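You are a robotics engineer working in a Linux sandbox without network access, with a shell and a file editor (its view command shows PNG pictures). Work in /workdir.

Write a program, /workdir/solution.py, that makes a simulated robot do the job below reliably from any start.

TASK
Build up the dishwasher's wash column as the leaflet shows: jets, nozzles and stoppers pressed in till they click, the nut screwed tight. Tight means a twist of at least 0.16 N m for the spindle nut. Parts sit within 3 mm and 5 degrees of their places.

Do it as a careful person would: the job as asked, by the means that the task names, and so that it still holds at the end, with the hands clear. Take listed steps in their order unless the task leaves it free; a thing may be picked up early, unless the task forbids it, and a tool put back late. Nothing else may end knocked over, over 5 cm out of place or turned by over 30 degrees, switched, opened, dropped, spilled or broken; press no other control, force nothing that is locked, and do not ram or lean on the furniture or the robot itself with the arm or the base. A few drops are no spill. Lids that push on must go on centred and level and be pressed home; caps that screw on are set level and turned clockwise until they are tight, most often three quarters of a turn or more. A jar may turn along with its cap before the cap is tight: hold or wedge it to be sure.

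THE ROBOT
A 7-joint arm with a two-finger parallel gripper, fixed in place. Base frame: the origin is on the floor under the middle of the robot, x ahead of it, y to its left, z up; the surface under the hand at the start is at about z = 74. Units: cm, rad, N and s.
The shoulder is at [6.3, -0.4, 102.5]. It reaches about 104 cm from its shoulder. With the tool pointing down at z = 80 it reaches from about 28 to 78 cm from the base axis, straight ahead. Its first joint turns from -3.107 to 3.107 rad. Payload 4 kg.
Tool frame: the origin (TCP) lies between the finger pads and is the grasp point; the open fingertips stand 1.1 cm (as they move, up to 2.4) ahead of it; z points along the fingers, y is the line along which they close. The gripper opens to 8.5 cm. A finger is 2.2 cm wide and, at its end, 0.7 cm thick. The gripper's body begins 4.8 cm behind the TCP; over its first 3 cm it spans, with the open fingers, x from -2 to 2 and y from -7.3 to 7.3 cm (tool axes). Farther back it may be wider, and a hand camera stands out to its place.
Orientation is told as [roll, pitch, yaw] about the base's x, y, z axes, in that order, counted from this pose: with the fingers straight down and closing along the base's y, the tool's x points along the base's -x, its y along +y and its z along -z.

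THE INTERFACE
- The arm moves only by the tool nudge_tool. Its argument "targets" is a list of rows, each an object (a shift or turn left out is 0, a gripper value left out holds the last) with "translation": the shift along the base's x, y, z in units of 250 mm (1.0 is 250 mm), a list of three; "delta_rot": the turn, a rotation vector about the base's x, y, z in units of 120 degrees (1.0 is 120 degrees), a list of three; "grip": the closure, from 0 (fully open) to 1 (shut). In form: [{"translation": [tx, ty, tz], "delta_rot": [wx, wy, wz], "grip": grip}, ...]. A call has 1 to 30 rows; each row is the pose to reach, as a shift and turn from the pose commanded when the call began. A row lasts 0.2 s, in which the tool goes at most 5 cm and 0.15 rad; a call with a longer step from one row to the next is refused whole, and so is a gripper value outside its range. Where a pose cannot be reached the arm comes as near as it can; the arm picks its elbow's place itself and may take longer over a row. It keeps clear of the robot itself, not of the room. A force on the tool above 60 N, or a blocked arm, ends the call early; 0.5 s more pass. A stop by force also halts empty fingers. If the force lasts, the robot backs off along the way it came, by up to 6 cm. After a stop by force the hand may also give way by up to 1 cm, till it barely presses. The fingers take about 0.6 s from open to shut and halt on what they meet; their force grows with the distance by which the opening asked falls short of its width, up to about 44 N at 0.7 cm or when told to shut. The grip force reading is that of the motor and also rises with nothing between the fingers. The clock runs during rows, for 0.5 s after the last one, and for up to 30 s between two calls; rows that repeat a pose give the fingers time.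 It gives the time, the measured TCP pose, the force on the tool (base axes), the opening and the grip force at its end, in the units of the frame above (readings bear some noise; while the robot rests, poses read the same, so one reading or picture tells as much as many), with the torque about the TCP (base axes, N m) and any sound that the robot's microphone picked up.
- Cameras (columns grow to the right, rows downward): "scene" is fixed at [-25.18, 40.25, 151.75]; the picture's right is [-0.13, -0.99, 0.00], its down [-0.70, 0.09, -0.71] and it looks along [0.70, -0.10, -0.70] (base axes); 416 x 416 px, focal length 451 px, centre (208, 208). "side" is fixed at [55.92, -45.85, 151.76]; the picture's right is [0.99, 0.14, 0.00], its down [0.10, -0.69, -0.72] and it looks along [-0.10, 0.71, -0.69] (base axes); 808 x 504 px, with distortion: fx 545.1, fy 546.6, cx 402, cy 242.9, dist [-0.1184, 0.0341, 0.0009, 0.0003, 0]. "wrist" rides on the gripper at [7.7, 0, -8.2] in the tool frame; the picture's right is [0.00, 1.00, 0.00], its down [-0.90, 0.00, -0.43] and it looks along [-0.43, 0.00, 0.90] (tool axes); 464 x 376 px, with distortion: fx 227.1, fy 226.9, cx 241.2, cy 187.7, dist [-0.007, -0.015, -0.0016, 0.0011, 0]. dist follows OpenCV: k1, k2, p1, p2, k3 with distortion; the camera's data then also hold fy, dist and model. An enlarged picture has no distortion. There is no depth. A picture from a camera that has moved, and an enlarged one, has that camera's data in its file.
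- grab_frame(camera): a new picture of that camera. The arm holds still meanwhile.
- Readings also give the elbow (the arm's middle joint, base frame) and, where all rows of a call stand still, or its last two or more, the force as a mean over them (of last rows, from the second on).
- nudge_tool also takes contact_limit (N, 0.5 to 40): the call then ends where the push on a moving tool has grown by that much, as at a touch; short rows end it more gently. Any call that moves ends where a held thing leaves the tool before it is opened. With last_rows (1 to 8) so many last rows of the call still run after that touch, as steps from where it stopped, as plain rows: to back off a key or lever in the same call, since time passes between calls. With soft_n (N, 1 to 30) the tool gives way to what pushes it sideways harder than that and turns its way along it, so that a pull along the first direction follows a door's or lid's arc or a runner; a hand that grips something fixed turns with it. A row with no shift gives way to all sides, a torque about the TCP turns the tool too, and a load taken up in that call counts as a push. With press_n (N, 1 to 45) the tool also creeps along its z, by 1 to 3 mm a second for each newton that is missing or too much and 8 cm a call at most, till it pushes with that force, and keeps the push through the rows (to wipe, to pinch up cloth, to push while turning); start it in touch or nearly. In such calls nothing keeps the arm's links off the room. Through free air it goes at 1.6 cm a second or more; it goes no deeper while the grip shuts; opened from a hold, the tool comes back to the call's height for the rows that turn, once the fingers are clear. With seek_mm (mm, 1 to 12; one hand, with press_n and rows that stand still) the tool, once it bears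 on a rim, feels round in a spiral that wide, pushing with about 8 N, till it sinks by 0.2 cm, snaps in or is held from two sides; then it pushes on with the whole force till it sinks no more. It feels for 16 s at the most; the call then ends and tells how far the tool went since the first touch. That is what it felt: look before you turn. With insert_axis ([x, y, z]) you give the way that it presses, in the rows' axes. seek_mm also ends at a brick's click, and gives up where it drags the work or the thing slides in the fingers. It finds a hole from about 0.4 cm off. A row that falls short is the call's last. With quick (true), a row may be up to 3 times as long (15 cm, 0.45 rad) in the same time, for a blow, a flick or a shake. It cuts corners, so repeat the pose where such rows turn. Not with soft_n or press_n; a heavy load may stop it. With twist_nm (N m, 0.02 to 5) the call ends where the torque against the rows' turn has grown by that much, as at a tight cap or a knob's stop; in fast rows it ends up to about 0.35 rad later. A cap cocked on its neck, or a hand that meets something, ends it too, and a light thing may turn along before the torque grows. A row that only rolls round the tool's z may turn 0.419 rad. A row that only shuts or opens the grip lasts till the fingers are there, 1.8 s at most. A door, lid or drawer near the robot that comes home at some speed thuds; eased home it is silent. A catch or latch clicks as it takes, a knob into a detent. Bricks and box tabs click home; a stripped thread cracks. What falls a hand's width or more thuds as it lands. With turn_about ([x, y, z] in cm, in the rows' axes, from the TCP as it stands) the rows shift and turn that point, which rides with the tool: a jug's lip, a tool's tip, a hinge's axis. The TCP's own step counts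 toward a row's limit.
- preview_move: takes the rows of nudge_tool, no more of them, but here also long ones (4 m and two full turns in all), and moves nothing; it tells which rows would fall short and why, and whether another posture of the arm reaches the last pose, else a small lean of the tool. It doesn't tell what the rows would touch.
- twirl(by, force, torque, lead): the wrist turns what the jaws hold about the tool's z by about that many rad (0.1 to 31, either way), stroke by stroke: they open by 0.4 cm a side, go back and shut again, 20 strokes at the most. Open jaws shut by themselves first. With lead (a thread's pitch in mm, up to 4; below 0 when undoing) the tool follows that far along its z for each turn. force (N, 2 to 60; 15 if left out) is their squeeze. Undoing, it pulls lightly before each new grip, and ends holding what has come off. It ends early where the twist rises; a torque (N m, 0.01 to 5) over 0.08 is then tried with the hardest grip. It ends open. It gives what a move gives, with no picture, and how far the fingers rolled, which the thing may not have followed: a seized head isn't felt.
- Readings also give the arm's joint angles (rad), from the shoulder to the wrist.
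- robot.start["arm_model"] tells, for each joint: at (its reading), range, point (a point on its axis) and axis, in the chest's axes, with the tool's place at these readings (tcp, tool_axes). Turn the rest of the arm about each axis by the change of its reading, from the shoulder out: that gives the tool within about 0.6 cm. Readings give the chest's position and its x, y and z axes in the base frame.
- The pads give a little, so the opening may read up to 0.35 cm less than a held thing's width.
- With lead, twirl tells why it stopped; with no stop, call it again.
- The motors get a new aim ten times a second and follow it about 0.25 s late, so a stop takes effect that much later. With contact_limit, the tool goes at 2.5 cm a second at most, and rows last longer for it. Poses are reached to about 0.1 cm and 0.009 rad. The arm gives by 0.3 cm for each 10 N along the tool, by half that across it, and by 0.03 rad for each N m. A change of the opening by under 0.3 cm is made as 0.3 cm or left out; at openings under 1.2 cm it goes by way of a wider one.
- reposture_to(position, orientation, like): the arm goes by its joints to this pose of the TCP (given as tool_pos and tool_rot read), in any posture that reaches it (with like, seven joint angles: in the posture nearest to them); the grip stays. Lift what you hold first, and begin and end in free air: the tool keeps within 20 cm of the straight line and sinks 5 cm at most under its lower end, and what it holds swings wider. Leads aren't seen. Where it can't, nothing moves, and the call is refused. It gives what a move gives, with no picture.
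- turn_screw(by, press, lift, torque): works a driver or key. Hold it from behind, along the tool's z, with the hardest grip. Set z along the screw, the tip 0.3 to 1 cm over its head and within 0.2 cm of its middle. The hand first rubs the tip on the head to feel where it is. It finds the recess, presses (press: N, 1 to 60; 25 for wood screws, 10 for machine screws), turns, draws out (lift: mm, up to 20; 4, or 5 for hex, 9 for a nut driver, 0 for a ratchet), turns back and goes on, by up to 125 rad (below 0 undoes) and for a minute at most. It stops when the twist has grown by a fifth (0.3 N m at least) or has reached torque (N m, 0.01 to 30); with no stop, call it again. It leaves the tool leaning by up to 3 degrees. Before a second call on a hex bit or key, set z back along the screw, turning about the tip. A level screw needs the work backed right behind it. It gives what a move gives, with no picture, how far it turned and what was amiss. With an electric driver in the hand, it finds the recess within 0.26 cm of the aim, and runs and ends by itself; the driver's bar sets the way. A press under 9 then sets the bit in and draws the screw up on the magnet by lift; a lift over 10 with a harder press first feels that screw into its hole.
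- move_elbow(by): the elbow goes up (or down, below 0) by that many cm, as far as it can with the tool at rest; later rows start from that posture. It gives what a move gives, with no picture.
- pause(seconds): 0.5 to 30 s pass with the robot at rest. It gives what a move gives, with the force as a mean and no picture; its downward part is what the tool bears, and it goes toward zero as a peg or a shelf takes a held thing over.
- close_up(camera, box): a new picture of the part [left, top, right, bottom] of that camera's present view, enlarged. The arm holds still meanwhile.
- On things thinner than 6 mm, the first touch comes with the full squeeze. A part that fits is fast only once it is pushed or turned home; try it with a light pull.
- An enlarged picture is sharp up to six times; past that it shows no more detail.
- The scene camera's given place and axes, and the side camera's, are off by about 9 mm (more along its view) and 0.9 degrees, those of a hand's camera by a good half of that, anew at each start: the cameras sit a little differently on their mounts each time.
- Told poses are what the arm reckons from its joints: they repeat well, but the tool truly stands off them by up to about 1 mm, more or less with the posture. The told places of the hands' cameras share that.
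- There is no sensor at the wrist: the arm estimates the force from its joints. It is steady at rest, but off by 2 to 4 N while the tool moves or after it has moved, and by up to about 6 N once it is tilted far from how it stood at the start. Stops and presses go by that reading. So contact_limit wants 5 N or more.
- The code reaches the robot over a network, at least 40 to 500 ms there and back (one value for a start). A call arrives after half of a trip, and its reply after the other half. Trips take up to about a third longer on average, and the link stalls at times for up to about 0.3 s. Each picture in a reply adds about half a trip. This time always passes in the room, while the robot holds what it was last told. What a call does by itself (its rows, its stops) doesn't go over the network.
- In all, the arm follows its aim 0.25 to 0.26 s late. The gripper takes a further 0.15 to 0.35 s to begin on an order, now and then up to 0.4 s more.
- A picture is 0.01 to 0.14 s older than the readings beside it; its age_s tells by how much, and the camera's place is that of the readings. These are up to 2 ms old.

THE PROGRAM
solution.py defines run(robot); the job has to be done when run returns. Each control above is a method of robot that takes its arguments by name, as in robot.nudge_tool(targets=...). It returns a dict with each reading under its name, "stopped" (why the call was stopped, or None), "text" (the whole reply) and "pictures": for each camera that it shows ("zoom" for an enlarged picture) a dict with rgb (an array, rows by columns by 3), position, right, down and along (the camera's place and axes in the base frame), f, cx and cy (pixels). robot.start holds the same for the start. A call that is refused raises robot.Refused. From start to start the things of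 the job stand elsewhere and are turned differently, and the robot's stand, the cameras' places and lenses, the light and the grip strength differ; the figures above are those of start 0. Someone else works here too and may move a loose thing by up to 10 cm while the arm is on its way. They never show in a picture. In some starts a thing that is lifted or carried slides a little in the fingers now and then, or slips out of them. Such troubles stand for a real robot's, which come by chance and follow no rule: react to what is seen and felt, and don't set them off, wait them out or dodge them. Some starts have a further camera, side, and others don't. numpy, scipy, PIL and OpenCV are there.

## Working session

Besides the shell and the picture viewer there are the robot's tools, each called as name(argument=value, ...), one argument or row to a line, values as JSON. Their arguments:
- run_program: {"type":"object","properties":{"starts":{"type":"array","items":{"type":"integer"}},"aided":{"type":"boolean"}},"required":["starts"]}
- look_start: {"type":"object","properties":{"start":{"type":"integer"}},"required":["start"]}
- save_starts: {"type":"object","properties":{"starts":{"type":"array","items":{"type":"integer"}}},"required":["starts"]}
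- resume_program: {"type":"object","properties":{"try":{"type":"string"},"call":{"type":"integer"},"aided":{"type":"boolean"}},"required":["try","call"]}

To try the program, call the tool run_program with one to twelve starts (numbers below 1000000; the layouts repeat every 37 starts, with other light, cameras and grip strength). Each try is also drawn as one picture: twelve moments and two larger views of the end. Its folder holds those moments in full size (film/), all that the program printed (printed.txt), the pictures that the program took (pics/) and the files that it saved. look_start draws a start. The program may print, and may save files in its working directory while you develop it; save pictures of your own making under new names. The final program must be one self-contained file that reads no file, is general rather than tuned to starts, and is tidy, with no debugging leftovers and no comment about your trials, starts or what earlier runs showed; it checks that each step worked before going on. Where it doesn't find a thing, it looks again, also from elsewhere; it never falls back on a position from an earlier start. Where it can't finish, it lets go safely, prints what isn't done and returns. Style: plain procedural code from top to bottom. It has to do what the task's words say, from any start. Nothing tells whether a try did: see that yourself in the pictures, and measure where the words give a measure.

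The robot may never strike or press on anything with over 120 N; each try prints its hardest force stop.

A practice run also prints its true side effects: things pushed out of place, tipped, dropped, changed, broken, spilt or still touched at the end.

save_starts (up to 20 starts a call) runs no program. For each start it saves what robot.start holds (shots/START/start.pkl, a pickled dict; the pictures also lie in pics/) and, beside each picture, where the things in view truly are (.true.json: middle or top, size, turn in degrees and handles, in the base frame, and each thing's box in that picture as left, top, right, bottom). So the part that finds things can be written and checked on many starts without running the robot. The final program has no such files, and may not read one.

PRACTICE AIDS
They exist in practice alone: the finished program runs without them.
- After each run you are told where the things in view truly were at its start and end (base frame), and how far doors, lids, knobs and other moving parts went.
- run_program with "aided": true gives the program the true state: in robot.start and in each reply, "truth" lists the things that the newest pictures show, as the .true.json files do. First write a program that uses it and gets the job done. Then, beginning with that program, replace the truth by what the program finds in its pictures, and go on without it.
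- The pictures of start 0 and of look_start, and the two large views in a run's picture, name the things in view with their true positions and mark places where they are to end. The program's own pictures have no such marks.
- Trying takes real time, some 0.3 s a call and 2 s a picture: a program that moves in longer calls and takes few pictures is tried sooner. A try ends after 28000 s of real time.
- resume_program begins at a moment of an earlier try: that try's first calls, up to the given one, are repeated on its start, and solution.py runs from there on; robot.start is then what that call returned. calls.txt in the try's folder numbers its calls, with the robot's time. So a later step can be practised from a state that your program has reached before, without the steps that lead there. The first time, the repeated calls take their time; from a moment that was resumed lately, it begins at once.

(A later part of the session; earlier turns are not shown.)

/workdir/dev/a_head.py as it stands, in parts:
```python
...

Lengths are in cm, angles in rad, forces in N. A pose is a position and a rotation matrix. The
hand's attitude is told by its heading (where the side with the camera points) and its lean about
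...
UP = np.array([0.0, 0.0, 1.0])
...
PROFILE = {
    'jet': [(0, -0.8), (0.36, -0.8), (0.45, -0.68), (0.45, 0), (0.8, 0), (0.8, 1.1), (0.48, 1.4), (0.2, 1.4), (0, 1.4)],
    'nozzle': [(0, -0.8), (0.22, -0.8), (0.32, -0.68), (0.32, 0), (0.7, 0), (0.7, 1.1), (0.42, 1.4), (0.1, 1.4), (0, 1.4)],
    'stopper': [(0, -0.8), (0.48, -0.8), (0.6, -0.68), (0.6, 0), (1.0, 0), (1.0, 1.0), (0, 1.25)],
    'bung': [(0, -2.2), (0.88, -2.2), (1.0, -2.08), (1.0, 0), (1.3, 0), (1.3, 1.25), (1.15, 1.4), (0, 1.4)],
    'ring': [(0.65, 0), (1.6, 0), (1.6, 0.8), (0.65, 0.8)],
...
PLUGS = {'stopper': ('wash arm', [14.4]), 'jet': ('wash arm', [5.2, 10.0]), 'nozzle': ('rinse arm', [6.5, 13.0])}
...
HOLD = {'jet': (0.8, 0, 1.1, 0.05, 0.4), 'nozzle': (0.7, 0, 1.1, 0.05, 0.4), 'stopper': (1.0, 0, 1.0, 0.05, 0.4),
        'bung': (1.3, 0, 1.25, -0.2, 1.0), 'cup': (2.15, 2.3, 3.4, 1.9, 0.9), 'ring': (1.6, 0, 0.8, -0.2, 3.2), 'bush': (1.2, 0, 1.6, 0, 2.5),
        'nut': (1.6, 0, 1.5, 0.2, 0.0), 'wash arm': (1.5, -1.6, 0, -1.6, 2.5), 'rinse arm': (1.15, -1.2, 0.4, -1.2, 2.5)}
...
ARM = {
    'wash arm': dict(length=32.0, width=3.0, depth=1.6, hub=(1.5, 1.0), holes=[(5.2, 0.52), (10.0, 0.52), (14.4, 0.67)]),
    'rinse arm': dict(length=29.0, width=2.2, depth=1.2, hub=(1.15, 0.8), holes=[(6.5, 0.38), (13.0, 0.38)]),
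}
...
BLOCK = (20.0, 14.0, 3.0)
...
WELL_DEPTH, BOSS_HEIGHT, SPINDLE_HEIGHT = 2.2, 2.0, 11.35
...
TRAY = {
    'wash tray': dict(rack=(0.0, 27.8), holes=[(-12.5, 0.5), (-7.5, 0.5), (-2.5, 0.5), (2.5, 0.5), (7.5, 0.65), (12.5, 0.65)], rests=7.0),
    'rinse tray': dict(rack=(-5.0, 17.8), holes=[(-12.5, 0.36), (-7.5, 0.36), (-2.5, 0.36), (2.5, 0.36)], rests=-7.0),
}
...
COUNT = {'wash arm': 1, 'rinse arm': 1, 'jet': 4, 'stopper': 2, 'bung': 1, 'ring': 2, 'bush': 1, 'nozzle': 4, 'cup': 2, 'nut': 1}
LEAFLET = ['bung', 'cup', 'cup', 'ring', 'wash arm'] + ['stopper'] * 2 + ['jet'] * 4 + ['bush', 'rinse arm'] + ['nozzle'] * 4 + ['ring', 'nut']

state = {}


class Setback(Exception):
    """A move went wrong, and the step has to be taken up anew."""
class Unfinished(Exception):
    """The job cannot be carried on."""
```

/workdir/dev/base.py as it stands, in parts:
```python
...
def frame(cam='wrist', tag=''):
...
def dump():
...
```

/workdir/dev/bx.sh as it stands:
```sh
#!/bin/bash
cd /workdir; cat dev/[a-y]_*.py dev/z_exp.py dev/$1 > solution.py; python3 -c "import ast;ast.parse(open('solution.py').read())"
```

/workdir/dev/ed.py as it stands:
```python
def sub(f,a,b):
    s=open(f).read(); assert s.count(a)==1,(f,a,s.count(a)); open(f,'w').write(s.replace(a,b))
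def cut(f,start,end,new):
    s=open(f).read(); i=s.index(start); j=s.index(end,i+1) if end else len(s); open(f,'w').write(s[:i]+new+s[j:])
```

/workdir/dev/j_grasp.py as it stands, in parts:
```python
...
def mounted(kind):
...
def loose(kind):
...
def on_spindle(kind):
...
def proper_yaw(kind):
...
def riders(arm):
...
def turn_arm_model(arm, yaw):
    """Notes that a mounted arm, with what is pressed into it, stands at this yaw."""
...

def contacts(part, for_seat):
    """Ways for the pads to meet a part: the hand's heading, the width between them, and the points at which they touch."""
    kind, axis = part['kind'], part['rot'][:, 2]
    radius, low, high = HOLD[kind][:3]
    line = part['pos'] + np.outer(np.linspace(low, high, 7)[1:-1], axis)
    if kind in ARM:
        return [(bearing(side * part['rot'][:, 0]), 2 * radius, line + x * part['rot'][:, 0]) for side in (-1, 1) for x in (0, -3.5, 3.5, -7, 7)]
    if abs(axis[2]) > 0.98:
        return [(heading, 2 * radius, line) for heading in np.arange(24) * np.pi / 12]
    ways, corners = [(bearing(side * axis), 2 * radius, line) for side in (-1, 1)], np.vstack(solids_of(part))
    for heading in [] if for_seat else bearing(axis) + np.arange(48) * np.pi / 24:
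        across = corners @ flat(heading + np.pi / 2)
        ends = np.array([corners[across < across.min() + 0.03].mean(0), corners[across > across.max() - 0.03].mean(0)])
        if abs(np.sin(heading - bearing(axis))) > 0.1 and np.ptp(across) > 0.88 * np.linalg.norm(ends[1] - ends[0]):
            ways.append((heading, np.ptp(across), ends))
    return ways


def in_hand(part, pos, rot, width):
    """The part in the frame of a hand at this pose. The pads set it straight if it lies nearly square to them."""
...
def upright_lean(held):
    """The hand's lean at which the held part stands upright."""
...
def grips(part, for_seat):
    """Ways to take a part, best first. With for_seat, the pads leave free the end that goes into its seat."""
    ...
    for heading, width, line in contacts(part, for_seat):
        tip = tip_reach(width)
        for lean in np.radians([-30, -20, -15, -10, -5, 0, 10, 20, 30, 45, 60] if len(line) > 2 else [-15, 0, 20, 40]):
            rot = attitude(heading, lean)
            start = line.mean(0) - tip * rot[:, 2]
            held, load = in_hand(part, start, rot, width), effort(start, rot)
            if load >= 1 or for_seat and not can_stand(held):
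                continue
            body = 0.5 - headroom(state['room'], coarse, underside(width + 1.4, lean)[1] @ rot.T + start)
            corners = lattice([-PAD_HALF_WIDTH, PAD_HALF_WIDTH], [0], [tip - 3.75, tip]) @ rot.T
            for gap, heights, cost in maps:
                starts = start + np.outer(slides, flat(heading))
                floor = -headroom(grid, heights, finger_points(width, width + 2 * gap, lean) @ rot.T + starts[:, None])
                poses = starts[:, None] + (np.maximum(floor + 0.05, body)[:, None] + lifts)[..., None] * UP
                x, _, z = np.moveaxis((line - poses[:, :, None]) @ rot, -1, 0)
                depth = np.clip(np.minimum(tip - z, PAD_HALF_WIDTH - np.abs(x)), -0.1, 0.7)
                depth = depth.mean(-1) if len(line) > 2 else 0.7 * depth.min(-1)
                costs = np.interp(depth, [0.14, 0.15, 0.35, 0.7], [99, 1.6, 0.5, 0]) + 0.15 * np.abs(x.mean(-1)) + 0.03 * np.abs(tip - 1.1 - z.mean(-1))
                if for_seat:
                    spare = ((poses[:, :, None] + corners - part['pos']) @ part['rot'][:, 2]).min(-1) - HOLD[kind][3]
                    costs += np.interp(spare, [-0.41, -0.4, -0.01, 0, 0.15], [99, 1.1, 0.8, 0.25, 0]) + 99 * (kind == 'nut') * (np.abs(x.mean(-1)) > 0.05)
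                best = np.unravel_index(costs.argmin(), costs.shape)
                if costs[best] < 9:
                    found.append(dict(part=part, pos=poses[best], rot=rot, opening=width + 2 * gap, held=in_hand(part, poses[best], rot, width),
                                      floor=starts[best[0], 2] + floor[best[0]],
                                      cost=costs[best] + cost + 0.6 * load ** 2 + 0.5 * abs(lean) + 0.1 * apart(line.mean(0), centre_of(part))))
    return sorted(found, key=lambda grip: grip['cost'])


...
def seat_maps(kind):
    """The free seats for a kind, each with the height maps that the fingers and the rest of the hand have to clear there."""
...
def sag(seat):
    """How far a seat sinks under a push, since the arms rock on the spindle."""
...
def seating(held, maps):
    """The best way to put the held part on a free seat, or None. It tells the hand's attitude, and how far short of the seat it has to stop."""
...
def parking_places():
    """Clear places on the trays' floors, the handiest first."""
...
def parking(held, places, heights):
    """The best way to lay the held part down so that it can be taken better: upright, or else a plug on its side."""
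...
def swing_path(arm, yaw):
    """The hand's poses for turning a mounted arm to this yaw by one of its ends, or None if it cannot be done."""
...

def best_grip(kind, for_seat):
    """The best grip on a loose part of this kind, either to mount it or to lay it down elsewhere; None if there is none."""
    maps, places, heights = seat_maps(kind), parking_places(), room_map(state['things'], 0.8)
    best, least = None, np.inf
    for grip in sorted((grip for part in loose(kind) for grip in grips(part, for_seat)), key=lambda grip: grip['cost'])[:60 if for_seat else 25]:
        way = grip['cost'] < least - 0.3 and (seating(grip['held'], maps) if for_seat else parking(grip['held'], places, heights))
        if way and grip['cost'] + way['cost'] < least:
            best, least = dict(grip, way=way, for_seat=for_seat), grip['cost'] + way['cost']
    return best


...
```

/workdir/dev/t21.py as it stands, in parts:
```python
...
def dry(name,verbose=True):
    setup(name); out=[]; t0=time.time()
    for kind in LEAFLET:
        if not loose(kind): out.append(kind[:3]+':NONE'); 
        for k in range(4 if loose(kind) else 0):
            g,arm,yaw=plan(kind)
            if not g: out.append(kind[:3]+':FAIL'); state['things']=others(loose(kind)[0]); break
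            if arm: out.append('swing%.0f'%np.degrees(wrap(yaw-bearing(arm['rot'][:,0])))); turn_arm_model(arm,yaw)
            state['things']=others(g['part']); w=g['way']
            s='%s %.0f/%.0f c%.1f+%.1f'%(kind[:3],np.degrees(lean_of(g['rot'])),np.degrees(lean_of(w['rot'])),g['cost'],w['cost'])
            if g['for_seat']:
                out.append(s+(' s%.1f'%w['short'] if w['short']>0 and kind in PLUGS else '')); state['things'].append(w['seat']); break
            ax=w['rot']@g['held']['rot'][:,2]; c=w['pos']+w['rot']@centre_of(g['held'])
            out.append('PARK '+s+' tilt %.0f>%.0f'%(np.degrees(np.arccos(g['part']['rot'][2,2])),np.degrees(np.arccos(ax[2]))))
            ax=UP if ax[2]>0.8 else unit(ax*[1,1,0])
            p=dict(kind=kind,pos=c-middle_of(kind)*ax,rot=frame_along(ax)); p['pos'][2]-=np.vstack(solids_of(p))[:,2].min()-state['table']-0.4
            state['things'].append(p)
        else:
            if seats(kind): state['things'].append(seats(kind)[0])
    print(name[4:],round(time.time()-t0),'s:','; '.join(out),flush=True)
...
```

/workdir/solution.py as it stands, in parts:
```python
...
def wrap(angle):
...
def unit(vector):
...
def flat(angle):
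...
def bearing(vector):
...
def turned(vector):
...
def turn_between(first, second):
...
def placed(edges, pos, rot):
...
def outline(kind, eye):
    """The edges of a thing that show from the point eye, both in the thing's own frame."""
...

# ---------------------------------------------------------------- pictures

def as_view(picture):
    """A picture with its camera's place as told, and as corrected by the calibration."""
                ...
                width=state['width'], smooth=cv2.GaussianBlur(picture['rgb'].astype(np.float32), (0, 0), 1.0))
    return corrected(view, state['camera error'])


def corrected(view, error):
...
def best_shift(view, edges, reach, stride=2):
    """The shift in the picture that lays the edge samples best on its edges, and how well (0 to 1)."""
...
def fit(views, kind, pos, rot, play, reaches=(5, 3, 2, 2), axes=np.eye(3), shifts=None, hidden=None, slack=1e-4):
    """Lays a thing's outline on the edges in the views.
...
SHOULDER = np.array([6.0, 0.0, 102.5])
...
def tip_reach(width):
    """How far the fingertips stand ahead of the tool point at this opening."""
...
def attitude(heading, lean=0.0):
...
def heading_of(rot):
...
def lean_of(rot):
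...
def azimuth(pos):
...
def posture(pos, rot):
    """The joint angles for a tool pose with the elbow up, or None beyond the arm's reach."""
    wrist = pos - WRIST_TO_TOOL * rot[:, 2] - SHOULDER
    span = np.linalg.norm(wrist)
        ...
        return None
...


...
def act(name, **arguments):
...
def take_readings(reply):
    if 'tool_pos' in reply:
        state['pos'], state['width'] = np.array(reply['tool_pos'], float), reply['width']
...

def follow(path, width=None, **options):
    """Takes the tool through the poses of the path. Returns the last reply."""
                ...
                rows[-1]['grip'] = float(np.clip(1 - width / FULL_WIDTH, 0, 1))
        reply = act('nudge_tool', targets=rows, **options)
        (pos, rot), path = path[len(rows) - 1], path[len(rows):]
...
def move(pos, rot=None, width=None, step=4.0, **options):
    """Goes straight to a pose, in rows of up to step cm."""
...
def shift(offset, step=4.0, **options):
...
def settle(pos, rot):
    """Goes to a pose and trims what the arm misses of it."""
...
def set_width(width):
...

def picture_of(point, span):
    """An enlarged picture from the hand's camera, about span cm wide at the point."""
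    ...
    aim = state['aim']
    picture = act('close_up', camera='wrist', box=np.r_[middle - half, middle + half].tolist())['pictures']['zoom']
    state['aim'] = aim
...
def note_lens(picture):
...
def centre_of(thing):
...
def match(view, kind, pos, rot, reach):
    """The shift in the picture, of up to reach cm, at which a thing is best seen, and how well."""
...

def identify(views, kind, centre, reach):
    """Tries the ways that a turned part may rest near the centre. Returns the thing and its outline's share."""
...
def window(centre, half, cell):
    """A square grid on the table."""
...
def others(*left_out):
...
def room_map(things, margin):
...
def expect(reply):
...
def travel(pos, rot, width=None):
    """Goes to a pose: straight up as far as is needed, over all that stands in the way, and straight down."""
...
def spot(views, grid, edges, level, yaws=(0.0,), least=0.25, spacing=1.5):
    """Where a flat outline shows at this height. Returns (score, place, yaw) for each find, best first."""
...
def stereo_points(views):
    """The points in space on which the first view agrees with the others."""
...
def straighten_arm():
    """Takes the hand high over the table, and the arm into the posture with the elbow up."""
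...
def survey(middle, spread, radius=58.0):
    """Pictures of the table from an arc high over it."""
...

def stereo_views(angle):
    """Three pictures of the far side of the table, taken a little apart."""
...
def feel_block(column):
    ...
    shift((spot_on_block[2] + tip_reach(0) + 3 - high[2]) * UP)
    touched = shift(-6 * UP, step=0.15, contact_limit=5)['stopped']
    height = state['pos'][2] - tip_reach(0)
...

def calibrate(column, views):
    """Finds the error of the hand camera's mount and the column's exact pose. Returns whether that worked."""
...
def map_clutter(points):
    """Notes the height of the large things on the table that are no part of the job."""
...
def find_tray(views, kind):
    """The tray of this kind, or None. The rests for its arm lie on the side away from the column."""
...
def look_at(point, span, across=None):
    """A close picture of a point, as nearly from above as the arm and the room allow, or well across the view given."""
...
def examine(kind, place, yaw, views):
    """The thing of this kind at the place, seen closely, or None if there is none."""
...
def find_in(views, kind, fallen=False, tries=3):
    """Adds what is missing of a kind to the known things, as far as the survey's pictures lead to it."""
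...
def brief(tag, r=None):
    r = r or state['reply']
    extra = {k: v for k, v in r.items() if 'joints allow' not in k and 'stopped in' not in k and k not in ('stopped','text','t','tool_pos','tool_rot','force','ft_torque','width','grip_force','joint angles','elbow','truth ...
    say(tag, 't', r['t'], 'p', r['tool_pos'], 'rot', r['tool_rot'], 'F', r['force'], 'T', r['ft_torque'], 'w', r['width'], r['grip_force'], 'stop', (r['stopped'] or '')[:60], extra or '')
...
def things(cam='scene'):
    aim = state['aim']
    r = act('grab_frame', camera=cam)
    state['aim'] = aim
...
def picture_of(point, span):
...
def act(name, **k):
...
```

```bash
cd /workdir/dev; python3 - <<'E'
from ed import *
sub('j_grasp.py',"else 0.7 * depth.min(-1)","else 0.5 * depth.min(-1) + 0.2 * depth.max(-1)")
sub('j_grasp.py',"[0.14, 0.15, 0.35, 0.7], [99, 1.6, 0.5, 0]","[0.07, 0.08, 0.15, 0.35, 0.7], [99, 3, 1.6, 0.5, 0]")
sub('j_grasp.py',"""            body = 0.5 - headroom""","""            doubt = sum(np.linalg.norm(turn_between(rot, tried)) < 0.3 for tried in part.get('tried', []))
            body = 0.5 - headroom""")
sub('j_grasp.py',"cost=costs[best] + cost + 0.6","cost=costs[best] + cost + 0.6 * doubt + 0.6")
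cut('j_grasp.py','def best_grip',None,'''def best_grip(parts, for_seat, dearest):
    """The best grip on one of these parts, either to mount it or to lay it down elsewhere; None if there is none."""
    options = sorted((grip for part in parts for grip in grips(part, for_seat) if grip['cost'] < dearest), key=lambda grip: grip['cost'])
    best, least = None, np.inf
    if options:
        maps, places, heights = seat_maps(parts[0]['kind']), parking_places(), room_map(state['things'], 0.8)
        for grip in options[:60 if for_seat else 25]:
            way = grip['cost'] < least - 0.3 and (seating(grip['held'], maps) if for_seat else parking(grip['held'], places, heights))
            if way and grip['cost'] + way['cost'] < least:
                best, least = dict(grip, way=way, for_seat=for_seat), grip['cost'] + way['cost']
    return best


def plan(kind):
    """How to go on with a kind of part: a grip, and the arm that has to be swung first, if any, with its new yaw.

    A sure grip that leads to the seat comes first, then laying a part down where it is better to take, then any grip.
    """
    arms = [arm for name in ARM for arm in mounted(name)][::-1]
    awkward = [part for part in loose(kind) if not part.get('parked') and kind not in ARM]
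    for parts, for_seat, dearest in ((loose(kind), True, 1.45), (awkward, False, 2.0), (loose(kind), True, 9), (loose(kind), False, 9)):
        grip = best_grip(parts, for_seat, dearest)
        if grip:
            return grip, None, None
        for turn in np.radians([30, -30, 60, -60, 90, -90]) if parts else []:
            for arm in arms:
                now = bearing(arm['rot'][:, 0])
                if swing_path(arm, now + turn):
                    turn_arm_model(arm, now + turn)
                    grip = best_grip(parts, for_seat, dearest)
                    turn_arm_model(arm, now)
                    if grip:
                        return grip, arm, now + turn
    return None, None, None
''')
sub('t21.py',"p=dict(kind=kind,pos=c-","p=dict(parked=True,kind=kind,pos=c-")
E
cat > k_work.py <<'E'


# ---------------------------------------------------------------- looking after things

def screened_by(things, pos, rot):
    """A test for fit: which points of a thing at this pose lie under or behind these small parts."""
    def hidden(view, points):
        rays, found = unit(points @ rot.T + pos - view['pos']), np.zeros(len(points), bool)
        for thing in things:
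            found |= np.linalg.norm(np.cross(rays, centre_of(thing) - view['pos']), axis=1) < HOLD[thing['kind']][0] + 0.45
        return found

    return hidden


def carried():
    """The held part in the base frame."""
    held = state['held']
    return dict(held, pos=state['pos'] + state['rot'] @ held['pos'], rot=state['rot'] @ held['rot'])


def refit_arm(arm, view, yaws):
    """A mounted arm's pose as a view shows it, tried from these yaws, and the share of its outline that is seen."""
    plugs, trials = riders(arm) + ([carried()] if state['held'] else []), []
    for yaw in yaws:
        rot = turned(yaw * UP)
        trials.append(fit([view], arm['kind'], arm['pos'], rot, [0.06, 0.06, 0.03, 0.004, 0.004, 0.1], (8, 5, 3, 2, 2), hidden=screened_by(plugs, arm['pos'], rot)))
    return max(trials, key=lambda trial: trial[2])


def sight_arm(arm):
    """Looks at a mounted arm from above and notes how it is turned."""
    now, view = bearing(arm['rot'][:, 0]), look_at(arm['pos'], 22)
    edges = outline(arm['kind'], None)
    yaws = now + np.radians(np.arange(-90, 90, 0.5))
    scores = [best_shift(view, placed(edges, arm['pos'], turned(yaw * UP)), 2)[1] for yaw in yaws]
    _, rot, share = refit_arm(arm, view, yaws[np.argsort(scores)[-3:]])
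    if share < 0.3:
        raise Setback(f'the {arm["kind"]} is not seen on the spindle')
    turn_arm_model(arm, bearing(rot[:, 0]))


def swing(arm, yaw):
    """Turns a mounted arm to a yaw, with one of its ends between the fingers."""
    sight_arm(arm)
    path, width = swing_path(arm, yaw), ARM[arm['kind']]['width']
    if not path:
        raise Setback(f'the {arm["kind"]} cannot be turned')
    pos, rot = path[0]
    travel(pos + 4 * UP, rot, width + 1.6)
    expect(move(pos, step=0.5, contact_limit=8))
    set_width(width + 0.15)
    expect(follow(path[1:]))
    settle(*path[-1])
    set_width(width + 1.6)
    shift(4 * UP)
    turn_arm_model(arm, yaw)
    sight_arm(arm)


def align_arms():
    """Turns the mounted arms to lie along and across the base. Returns whether they do."""
    for _ in range(5):
        crooked = []
        for arm in mounted('wash arm') + mounted('rinse arm'):
            sight_arm(arm)
            now = bearing(arm['rot'][:, 0])
            turn = wrap(2 * (proper_yaw(arm['kind']) - now)) / 2
            crooked += [(arm, now + turn)] if abs(turn) > 0.011 else []
        if not crooked:
            return True
        for arm, yaw in crooked:
            if swing_path(arm, yaw):
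                swing(arm, yaw)
    return False


def lose(part):
    """Notes that a part is no longer where it was thought to be."""
    state['things'] = others(part)
    state['last seen'].append((part['kind'], centre_of(part)))


def search(kind):
    """Looks for a missing part: first round the place where one was last seen, then all over the table."""
    for _, place in [entry for entry in state['last seen'] if entry[0] == kind][::-1]:
        place = np.r_[place[:2], state['table'] + 1]
        for span in (14, 30):
            view = look_at(place, span) if not loose(kind) else None
            for fallen in (False, True) if view else []:
                find_in([view], kind, fallen, tries=2)
    state['last seen'] = [entry for entry in state['last seen'] if entry[0] != kind]
    for radius, spread in ((58, 1.04), (44, 1.3), (66, 0.9)):
        if not loose(kind):
            views = survey(azimuth(state['column']['pos']), spread, radius)
            for fallen in (False, True):
                find_in(views, kind, fallen, tries=4)
    if not loose(kind):
        raise Unfinished(f'no {kind} is to be found')


# ---------------------------------------------------------------- taking and laying down

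def refit_loose(part, reach):
    """A part as a picture from here shows it near its known place, or None if it doesn't lie there like that."""
    kind, view = part['kind'], picture_of(centre_of(part), 18 if part['kind'] in ARM else 8)
    offset = match(view, kind, part['pos'], part['rot'], reach)[0]
    pos, rot, share = fit([view], kind, part['pos'], part['rot'], [reach, reach, 0.005, 0.01, 0.01, 0.1], (7, 5, 3, 2, 2), shifts=[offset])
    return dict(part, pos=pos, rot=rot) if share > 0.45 else None


def picture_of_held():
    kind = state['held']['kind']
    return picture_of(centre_of(carried()), 12 if kind in ARM else 3.5 + 1.5 * HOLD[kind][0])


def refit_held(view, play, axes, reach=0.0):
    """The held part as the view shows it, free by play along the first and last of the axes, and its outline's share."""
    part = carried()
    offsets = [match(view, part['kind'], part['pos'], part['rot'], reach)[0]] if reach else None
    pos, rot, share = fit([view], part['kind'], part['pos'], part['rot'], [play[0], 0.02, play[1], 0.002, play[2], 0.002], (7, 5, 3, 2, 2), axes, offsets)
    return in_hand(dict(part, pos=pos, rot=rot), state['pos'], state['rot'], part['width']), share


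def touch_down(grip, pos):
    """Lowers the open fingers till they touch the ground. Returns by how much that is higher than was thought."""
    ground = pos[2] + grip['floor'] - grip['pos'][2] + (tip_reach(grip['opening']) - tip_reach(grip['held']['width'])) * abs(grip['rot'][2, 2])
    expect(move(np.r_[pos[:2], ground + 0.4], step=0.5, contact_limit=8))
    touched = shift(-0.75 * UP, step=0.08, contact_limit=5)['stopped']
    if state['pos'][2] > ground + 0.28:
        raise Setback('a finger met something')
    return state['pos'][2] - ground if touched else 0.0


def take(grip):
    """Picks a part up. It is looked at once more from just above, and again when the fingers have shut."""
    part, rot, width = grip['part'], grip['rot'], grip['held']['width']
    part['tried'] = part.get('tried', []) + [rot]
    travel(grip['pos'] + 3.5 * UP, rot, grip['opening'])
    seen = refit_loose(part, 1.0)
    if not seen:
        lose(part)
        raise Setback(f'the {part["kind"]} is not where it was')
    moved, turn = centre_of(seen) - centre_of(part), turn_between(part['rot'], seen['rot'])[2]
    part.update(seen)
    if np.linalg.norm(moved) > 0.4 or abs(turn) > 0.1:
        part['tried'].pop()
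        raise Setback(f'the {part["kind"]} has moved')
    pos = centre_of(part) + turned(turn * UP) @ (grip['pos'] + moved - centre_of(part))
    rot = turned(turn * UP) @ rot
    settle(pos + 3 * UP, rot)
    if grip['pos'][2] - grip['floor'] < 0.12:
        rise = touch_down(grip, pos) * UP
        pos, part['pos'] = pos + rise, part['pos'] + rise
    else:
        expect(move(pos, step=0.5, contact_limit=8))
    settle(pos, rot)
    set_width(width - 0.3 if part['kind'] == 'cup' else 0)
    if not (width - 0.45 if grip['for_seat'] else 0.5 * width) < state['width'] < width + 0.4:
        set_width(grip['opening'])
        lose(part)
        raise Setback(f'the fingers missed the {part["kind"]}')
    state['things'], state['held'] = others(part), in_hand(part, state['pos'], state['rot'], state['width'] + 0.1)
    if grip['for_seat']:
        view, axes = picture_of_held(), turned(heading_of(rot) * UP)
        state['held'] = refit_held(view, [0.2, 0.003, 0.02], axes)[0]
        state['as taken'] = state['held'], refit_held(view, [0.3, 0.3, 0.1], axes)[0]
    shift(3 * UP, step=1.5)


def check_hold():
    """Looks at the held part and notes how far it has slid in the fingers since it was taken."""
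    taken, seemed = state['as taken']
    view, before = picture_of_held(), state['held']
    now, share = max((refit_held(view, [0.3, 0.3, 0.1], state['rot'], reach) for reach in (0.0, 1.2)), key=lambda trial: trial[1])
    if share < 0.3:
        raise Setback(f'the {now["kind"]} is not seen in the fingers')
    turn = turn_between(seemed['rot'], now['rot'])
    if np.linalg.norm(now['pos'] - seemed['pos']) > 0.15 or np.linalg.norm(turn) > 0.07:
        state['held'] = dict(now, pos=now['pos'] + taken['pos'] - seemed['pos'], rot=turned(turn) @ taken['rot'])
    return np.linalg.norm(state['held']['pos'] - before['pos']) < 0.15 and abs(upright_lean(state['held']) - upright_lean(before)) < 0.05


def let_go(rise=3.5):
    """Opens the fingers a little and lifts them. Returns the part as it was let go."""
    part = carried()
    set_width(part['width'] + 0.9)
    state['held'] = state['as taken'] = None
    shift(rise * UP, step=2)
    return dict(kind=part['kind'], pos=part['pos'], rot=part['rot'])


def park():
    """Lays the held part down on a clear place, and looks at how it has come to rest."""
    way = parking(state['held'], parking_places(), room_map(state['things'], 0.8))
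    if not way:
        raise Unfinished(f'there is no place to lay the {state["held"]["kind"]} down')
    travel(way['pos'] + 2 * UP, way['rot'])
    shift(-2.5 * UP, step=0.2, contact_limit=5)
    shift(0.1 * UP)
    part = let_go()
    found = examine(part['kind'], centre_of(part), bearing(part['rot'][:, 0]), [])
    if found:
        state['things'].append(dict(found, parked=True))
    else:
        lose(part)


# ---------------------------------------------------------------- mounting

def mouth(seat):
    """How far over its seat a part begins to go in."""
    kind = seat['kind']
    if on_spindle(kind):
        return state['column']['pos'][2] + SPINDLE_HEIGHT - seat['pos'][2] + (ARM[kind]['depth'] if kind in ARM else 0)
    return -PROFILE[kind][0][1] if kind in PLUGS else WELL_DEPTH


def sight_hole(seat):
    """Where a hole of a mounted arm is, seen in a picture from here, so that the errors of hand and camera drop out."""
    arm = seat['mounted']
    turns = np.array([0, -0.15, 0.15, -0.3, 0.3, -0.5, 0.5, -0.75, 0.75, -1.0, 1.0]) / abs(seat['spot'][0])
    pos, rot, share = refit_arm(arm, picture_of(seat['pos'], 13), bearing(arm['rot'][:, 0]) + turns)
    if share < 0.35:
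        sight_arm(arm)
        raise Setback(f'the {arm["kind"]} has turned')
    turn_arm_model(arm, bearing(rot[:, 0]))
    seat['pos'] = arm['pos'] + arm['rot'] @ seat['spot']
    return pos + rot @ seat['spot']


def feel_in(way):
    """Lowers the held part into its seat, and tries a little to each side where it meets the rim.

    Returns the hand's position with the part on its seat, or None if it has not gone in.
    """
    seat, rot, kind = way['seat'], way['rot'], way['seat']['kind']
    entered = mouth(seat) - sag(seat) - (0.2 if kind == 'nut' else 0.35 if kind in PLUGS else 0.8)
    over = seat['pos'] - rot @ state['held']['pos'] + (mouth(seat) + 1.5) * UP
    travel(over, rot)
    for ahead, aside in TRIALS:
        if not check_hold():
            raise Setback(f'the {kind} has slid in the fingers')
        place = sight_hole(seat) if kind in PLUGS else seat['pos']
        pos = place - rot @ state['held']['pos'] + ahead * flat(heading_of(rot)) + aside * rot[:, 1]
        settle(pos + (mouth(seat) + 0.5) * UP, rot)
        shift(-min(1.5, mouth(seat)) * UP, step=0.2, contact_limit=7)
        if not state['reply']['stopped']:
            lowest = way['short'] if way['short'] and kind not in PLUGS else -sag(seat) - 0.6
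            move(pos + lowest * UP, step=0.2 if kind in PLUGS else 0.5, contact_limit=7)
        if state['width'] < state['held']['width'] - 0.5:
            raise Setback(f'the {kind} has left the fingers')
        if 'snap' in state['heard'] or state['pos'][2] < pos[2] + entered:
            return pos
        move(np.r_[state['pos'][:2], over[2]], rot)
    return None


def press():
    """Pushes straight down till a plug clicks home, or with as much force as that could take. Returns whether it clicked."""
    if 'snap' not in state['heard']:
        shift(-2.0 * UP, step=0.1, contact_limit=24)
    return 'snap' in state['heard']


def press_with_fingertips(seat):
    """Presses a plug that stands in its hole home from above."""
    top = seat['pos'] + (max(z for _, z in PROFILE[seat['kind']]) + tip_reach(0)) * UP
    heading = min(bearing(seat['mounted']['rot'][:, 0]) + np.pi / 2 * np.array([1, 3]), key=lambda a: abs(wrap(a - azimuth(top))))
    travel(top + 1.5 * UP, attitude(heading), 0)
    shift(-3 * UP, step=0.2, contact_limit=7)
    clicked = press()
    move(top + 0.3 * UP, attitude(heading), step=0.3)
    shift(3 * UP)
    return clicked


def sits(seat, reach=0.3):
    """Whether a picture from here shows a part upright on this seat."""
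    kind = seat['kind']
    view = picture_of(centre_of(seat), 20 if kind in ARM else 8)
    pos, rot, share = fit([view], kind, seat['pos'], seat['rot'], [0.05, 0.05, 0.3, 0.05, 0.05, 0.05], (9, 7, 5, 3, 2))
    return share > 0.3 and np.linalg.norm(pos - seat['pos']) < reach and rot[2, 2] > 0.996


def tighten(seat):
    """Screws the nut down till the twist rises. The hand starts with the nut between its fingers."""
    level, rot = state['held']['pos'][2], state['aim'][1]
    state['held'] = None
    for _ in range(12):
        reply = act('twirl', by=2 * np.pi, force=25, torque=NUT_TWIST, lead=NUT_PITCH)
        if reply['stopped'] and 'torque' in reply['stopped']:
            break
        settle(np.r_[seat['pos'][:2], max(state['pos'][2], seat['pos'][2] + level)], rot)
    tight = bool(reply['stopped']) and state['pos'][2] - level < seat['pos'][2] + 0.45
    set_width(5)
    shift(4 * UP)
    return tight


def put_on_seat(way):
    """Mounts the held part, and notes it as mounted once that is checked."""
    seat, kind = way['seat'], way['seat']['kind']
    state['heard'] = ''
    pos = feel_in(way)
    if pos is None:
        park()
        return
    if kind == 'nut':
        done = tighten(seat)
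    elif kind in PLUGS:
        done = press()
        move(pos + (0 if done else way['short']) * UP, way['rot'], step=0.25)
        let_go()
        done = done or sits(seat, 0.7) and press_with_fingertips(seat)
    else:
        shift(0.1 * UP)
        let_go()
        done = sits(seat)
    if done:
        state['things'].append(seat)
    else:
        lose(seat)
    if done and kind in ARM:
        sight_arm(seat)


def regain():
    """After a setback: notes whether the part is still held, and lifts the hand clear."""
    if state['held'] and state['width'] < state['held']['width'] - (0.25 if state['held']['kind'] == 'cup' else 0.5):
        lose(carried())
        state['held'] = state['as taken'] = None
    shift(3 * UP, step=1.5)


def mount(kind):
    """Finds a part of this kind, and keeps at it till it is mounted."""
    count, setbacks = len(mounted(kind)), 0
    for _ in range(16):
        try:
            if not state['held']:
                setbacks = 0
                if not loose(kind):
                    search(kind)
                grip, arm, yaw = plan(kind)
                if not grip:
                    raise Unfinished(f'the {kind} lies where the hand cannot take it')
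                if arm:
                    swing(arm, yaw)
                    continue
                take(grip)
            way = seating(state['held'], seat_maps(kind)) if state['as taken'] and setbacks < 3 else None
            if way:
                put_on_seat(way)
            else:
                park()
        except Setback:
            setbacks += 1
            regain()
        if len(mounted(kind)) > count:
            return
    raise Unfinished(f'the {kind} could not be mounted')
E
cat > m_run.py <<'E'


# ---------------------------------------------------------------- the job

def get_bearings():
    """Finds the column, calibrates the hand's camera on it, and finds the trays and the parts."""
    scene = act('grab_frame', camera='scene')['pictures']['scene']
    middle = scene['position'] + scene['along'] * (state['table'] - scene['position'][2]) / scene['along'][2]
    note_lens(act('grab_frame', camera='wrist')['pictures']['wrist'])
    straighten_arm()
    edges = outline('column', None)
    for radius in (58, 48, 64):
        views = survey(azimuth(middle), 1.04, radius)
        finds = spot(views, window(middle, 44, 0.4), edges[edges[:, 2] == 0], state['table'] + BLOCK[2], np.radians(np.arange(0, 360, 4)), 0.35, 5)
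        column = finds and dict(kind='column', pos=finds[0][1], rot=turned(finds[0][2] * UP))
        if column:
            trios = [stereo_views(azimuth(column['pos']) + turn) for turn in (-0.6, 0, 0.6)]
            if calibrate(column, views):
                break
    else:
        raise Unfinished('the base is not to be found')
    state.update(column=column, things=[column, dict(column, kind='spindle')])
    views = [corrected(view, state['camera error']) for view in views]
    points = np.vstack([stereo_points([corrected(view, state['camera error']) for view in trio]) for trio in trios])
    for kind in TRAY:
        tray = find_tray(views, kind)
        state['things'] += [tray] if tray else []
    map_clutter(points)
    for kind in COUNT:
        find_in(views, kind)
        map_clutter(points)


def build():
    get_bearings()
    for kind in LEAFLET:
        if kind == 'nut':
            align_arms()
        mount(kind)
    if not align_arms():
        raise Unfinished('the arms are not in line with the base')
E
python3 - <<'E'
from ed import *
sub('a_head.py',"\nstate = {}\n","""# Where a part is tried if it meets its seat's rim: along the hand's heading, and across it.
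TRIALS = [(0, 0), (0.2, 0), (-0.2, 0), (0, 0.2), (0, -0.2), (0.4, 0), (-0.4, 0), (0.25, 0.25), (-0.25, -0.25), (0.25, -0.25), (-0.25, 0.25)]
NUT_TWIST, NUT_PITCH = 0.35, 1.75

state = {}
""")
E
cat > z_exp.py <<'E'


# ---- experiment scaffolding
import pickle, traceback, time
LOG, OUT = [], []
np.set_printoptions(precision=2, suppress=True, linewidth=250)
def say(*a):
    OUT.append('%5.0f %3d ' % (state['reply']['t'], state['calls']) + ' '.join('%.2f' % x if isinstance(x, (float, np.floating)) else str(x) for x in a))
def brief(tag, r=None):
    r = r or state['reply']
    say(tag, 'p', r['tool_pos'], 'F', r['force'], 'w', r['width'], r['grip_force'], 'stop', (r['stopped'] or '')[:50], r.get('heard', ''))
def keep(tag, v):
    d = {k: x for k, x in v.items() if k not in ('smooth', 'rgb') and not isinstance(k, tuple)}
    d.update(tag=tag, p=state['pos'], R=state['rot'], width=state['width'], jpg=cv2.imencode('.jpg', v['rgb'], [1, 95])[1], held=state['held'], n=len(LOG))
    LOG.append(d)
    return v
def snapshot():
    return pickle.loads(pickle.dumps({k: v for k, v in state.items() if not isinstance(k, tuple) and k not in ('robot', 'reply', 'clutter')}))
def fixed_shot(tag, point, span, cam='scene'):
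    aim = state['aim']
    if cam not in state: state[cam] = act('grab_frame', camera=cam)['pictures'][cam]
    c = state[cam]
    q = np.array(point, float) - c['position']
    z = q @ c['along']
    u = np.array([c['cx'] + c['f'] * (q @ c['right']) / z, c['cy'] + c['f'] * (q @ c['down']) / z])
    size = np.array(c['rgb'].shape[1::-1], float)
    half = size / 2 * max(span * c['f'] / z / size[0], 1 / 6)
    u = np.clip(u, half, size - half)
    r = act('close_up', camera=cam, box=np.r_[u - half, u + half].tolist())
    state['aim'] = aim
    return keep(tag, r['pictures']['zoom'])
def wrap_call(name, before=None, after=None):
    f = globals()[name]
    def g(*a, **k):
        old = state.get('tag'); state['tag'] = name if name not in ('act', 'picture_of', 'fit', 'travel', 'look_at', 'picture_of_held') else old
        try:
            if before: before(*a, **k)
            r = f(*a, **k)
            if after: after(r, *a, **k)
            return r
        except Setback as e:
            if not hasattr(e, 'told'): e.told = 1; say('!! SETBACK in', name, str(e)[:150], state['pos'], 'w', state['width'], state['reply']['joint angles'], '#%d' % len(LOG))
            raise
        finally:
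            state['tag'] = old
    globals()[name] = g
deg = lambda a: '%.0f' % np.degrees(a)
def _act(r, name, **k):
    state['calls'] += 1
    if name == 'twirl': brief('  twirl', r)
    elif name == 'nudge_tool' and (r['stopped'] or r.get('heard')): brief('   .%s %s' % (state['tag'], k.get('contact_limit', '')), r)
def _fit(r, views, kind, pos, rot, *a, **k):
    if state['tag'] in ('refit_loose', 'refit_held', 'sits'):
        say('    fit', state['tag'], kind, 'share', float(r[2]), 'd', r[0] - pos, 'turn', np.degrees(turn_between(rot, r[1])).round(0), '#%d' % (len(LOG) - 1))
        LOG[-1].setdefault('fits', []).append((kind, r[0], r[1]))
    elif 'jpg' in LOG[-1]: LOG[-1]['last'] = (kind, r[0], r[1])
def _arm(r, arm, view, yaws):
    say('    arm', arm['kind'], 'share', float(r[2]), 'd', r[0] - arm['pos'], 'dyaw %.2f' % np.degrees(wrap(bearing(r[1][:, 0]) - bearing(arm['rot'][:, 0]))), 'off %.2f' % np.degrees(wrap(2 * (bearing(r[1][:, 0]) - proper_yaw(arm['kind']))) / 2), '#%d' % (len(LOG) - 1))
    LOG[-1]['fits'] = [(arm['kind'], r[0], r[1])]
def _plan(r, kind):
    g, arm, yaw = r
    if g: say('  plan', kind, 'seat' if g['for_seat'] else 'PARK', centre_of(g['part']), 'tilt', deg(np.arccos(g['part']['rot'][2, 2])), 'lean', deg(lean_of(g['rot'])), deg(lean_of(g['way']['rot'])), 'head', deg(wrap(heading_of(g['rot']) - azimuth(g['pos']))), 'w', g['held']['width'], g['opening'], 'cost', g['cost'], g['way']['cost'], 'short', g['way'].get('short', ''), 'SWING %s' % deg(wrap(yaw - bearing(arm['rot'][:, 0]))) if arm else '')
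def _mount(kind):
    say('MOUNT', kind); LOG.append(dict(tag='state', kind=kind, call=state['calls'], state=snapshot()))
def _ident(t, views, kind, centre, reach):
    say('  identify', kind, centre, 'share', float(t[1]), t[0] and centre_of(t[0]), t[0] and t[0]['rot'][:, 2], '#%d' % (len(LOG) - 1))
    LOG[-1]['ask'] = (kind, centre)
    if t[0]: LOG[-1]['fits'] = [(kind, t[0]['pos'], t[0]['rot'])]
def instrument():
    wrap_call('act', after=_act)
    wrap_call('picture_of', after=lambda v, *a: keep(state['tag'], v))
    wrap_call('fit', after=_fit); wrap_call('refit_arm', after=_arm); wrap_call('plan', after=_plan); wrap_call('mount', before=_mount); wrap_call('identify', after=_ident)
    wrap_call('touch_down', after=lambda r, *a: say('   rise', float(r)))
    wrap_call('take', after=lambda r, g: say('   taken w', state['width'], 'held', state['held']['pos'], 'lean', deg(upright_lean(state['held']))))
    wrap_call('feel_in', before=lambda w: say('  seat', w['seat']['spot'], 'lean', deg(lean_of(w['rot'])), 'head', deg(wrap(heading_of(w['rot']) - azimuth(w['seat']['pos']))), 'short', float(w['short'])),
              after=lambda r, w: say('   fed', 'NO' if r is None else 'h %.2f sag %.2f' % (state['pos'][2] - r[2], sag(w['seat'])), state['heard']))
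    wrap_call('press', after=lambda r: say('   press', r, state['pos'][2], state['reply']['force']))
    wrap_call('sits', after=lambda r, *a: say('   sits', r))
    wrap_call('tighten', after=lambda r, *a: say('   tight', r))
    wrap_call('calibrate', after=lambda r, c, v: say('cal', r, state['camera error'], c['pos']))
    for n in ('search', 'swing', 'park', 'press_with_fingertips', 'align_arms', 'regain'): wrap_call(n, before=lambda *a, n=n: say('  >', n))
    for n in ('refit_loose', 'refit_held', 'check_hold', 'sight_hole', 'sight_arm', 'survey', 'stereo_views', 'examine', 'travel', 'put_on_seat'): wrap_call(n)
def begin(robot):
    state.update({'robot': robot, 'camera error': np.zeros(6), 'heard': '', 'things': [], 'held': None, 'as taken': None, 'last seen': [], 'table': 74.0, 'room': window(SHOULDER, 110, 0.4), 'calls': 0})
    state['clutter'] = np.full(state['room']['size'], 94, np.float32)
    take_readings(robot.start)
def run(robot):
    try:
        begin(robot); instrument()
        experiment(robot)
        say('DONE')
    except Exception as e:
        say('ENDED', repr(e) if isinstance(e, (Unfinished, Setback)) else traceback.format_exc()); print(OUT[-1][-400:])
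    try: fixed_shot('end', state['column']['pos'] + 5 * UP, 40)
    except Exception: pass
    LOG.append(dict(tag='state', kind='end', state=snapshot(), clutter=state['clutter']))
    for d in LOG:
        if d['tag'] in ('stereo_views', 'calibrate'): d.pop('jpg', None)
    pickle.dump(LOG, open('log.pkl', 'wb'))
    open('out.txt', 'w').write('\n'.join(OUT) + '\n')
E
cat > p8.py <<'E'
def experiment(robot):
    build()
E
./bx.sh p8.py; python3 -m pyflakes ../solution.py 2>&1 | head; python3 t21.py 011_start9 011_start19 | cut -c1-900
```

```text
python3.13: No module named pyflakes
start9 36 s: bun 10/9 c0.4+0.2; cup 0/1 c0.1+0.0; PARK cup -5/60 c0.4+3.9 tilt 179>114; cup -20/70 c0.6+0.9; rin 0/0 c0.5+0.3; was 0/0 c0.3+0.2; sto 0/0 c0.6+0.0; sto -5/-4 c1.0+0.0; jet 0/-0 c0.6+0.0; PARK jet 0/0 c0.3+0.3 tilt 93>93; swing-30; jet -5/85 c0.8+0.6; PARK jet -10/-10 c0.5+0.4 tilt 90>90; jet -10/80 c1.0+0.8; PARK jet 0/60 c0.7+1.3 tilt 153>93; jet -10/80 c1.0+1.0; bus 0/0 c0.3+0.0; rin 0/0 c0.6+0.0; PARK noz 0/0 c0.4+0.1 tilt 90>90; noz -5/85 c0.9+0.3; PARK noz 0/0 c0.5+0.2 tilt 89>89; noz -5/85 c0.9+0.7; PARK noz -15/-10 c0.9+0.2 tilt 90>92; noz -5/85 c0.9+0.8; PARK noz 0/0 c2.7+0.1 tilt 90>90; swing30; noz -5/85 c0.9+0.8; rin 0/0 c0.8+0.0; nut 0/-1 c0.6+0.0
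start19 29 s: bun 10/9 c0.5+0.1; cup 0/0 c0.1+0.0; PARK cup -5/60 c0.5+4.0 tilt 179>114; cup -20/70 c0.7+0.7; rin 0/1 c0.5+0.3; was 0/-0 c0.4+0.2; sto 0/-0 c0.6+0.0; sto 0/-1 c0.7+0.0; jet -10/81 c1.2+1.0; swing30; jet -5/85 c1.0+0.6; PARK jet 0/0 c0.3+0.5 tilt 91>91; jet -10/80 c1.0+0.8; PARK jet -15/-10 c1.3+0.6 tilt 91>86; jet -10/80 c1.0+1.1; bus 0/-0 c0.5+0.0; rin -5/-5 c0.4+0.0; PARK noz 0/0 c0.4+0.5 tilt 91>91; noz -5/85 c0.9+0.4; PARK noz 0/0 c0.4+0.5 tilt 90>90; noz -5/85 c0.9+0.4; PARK noz -15/-10 c1.1+0.6 tilt 91>86; noz -5/85 c0.9+0.8; PARK noz 0/0 c1.6+0.5 tilt 89>89; swing-30; noz -5/85 c0.9+0.7; rin -5/-5 c1.2+0.0; nut 0/-0 c0.5+0.0
```

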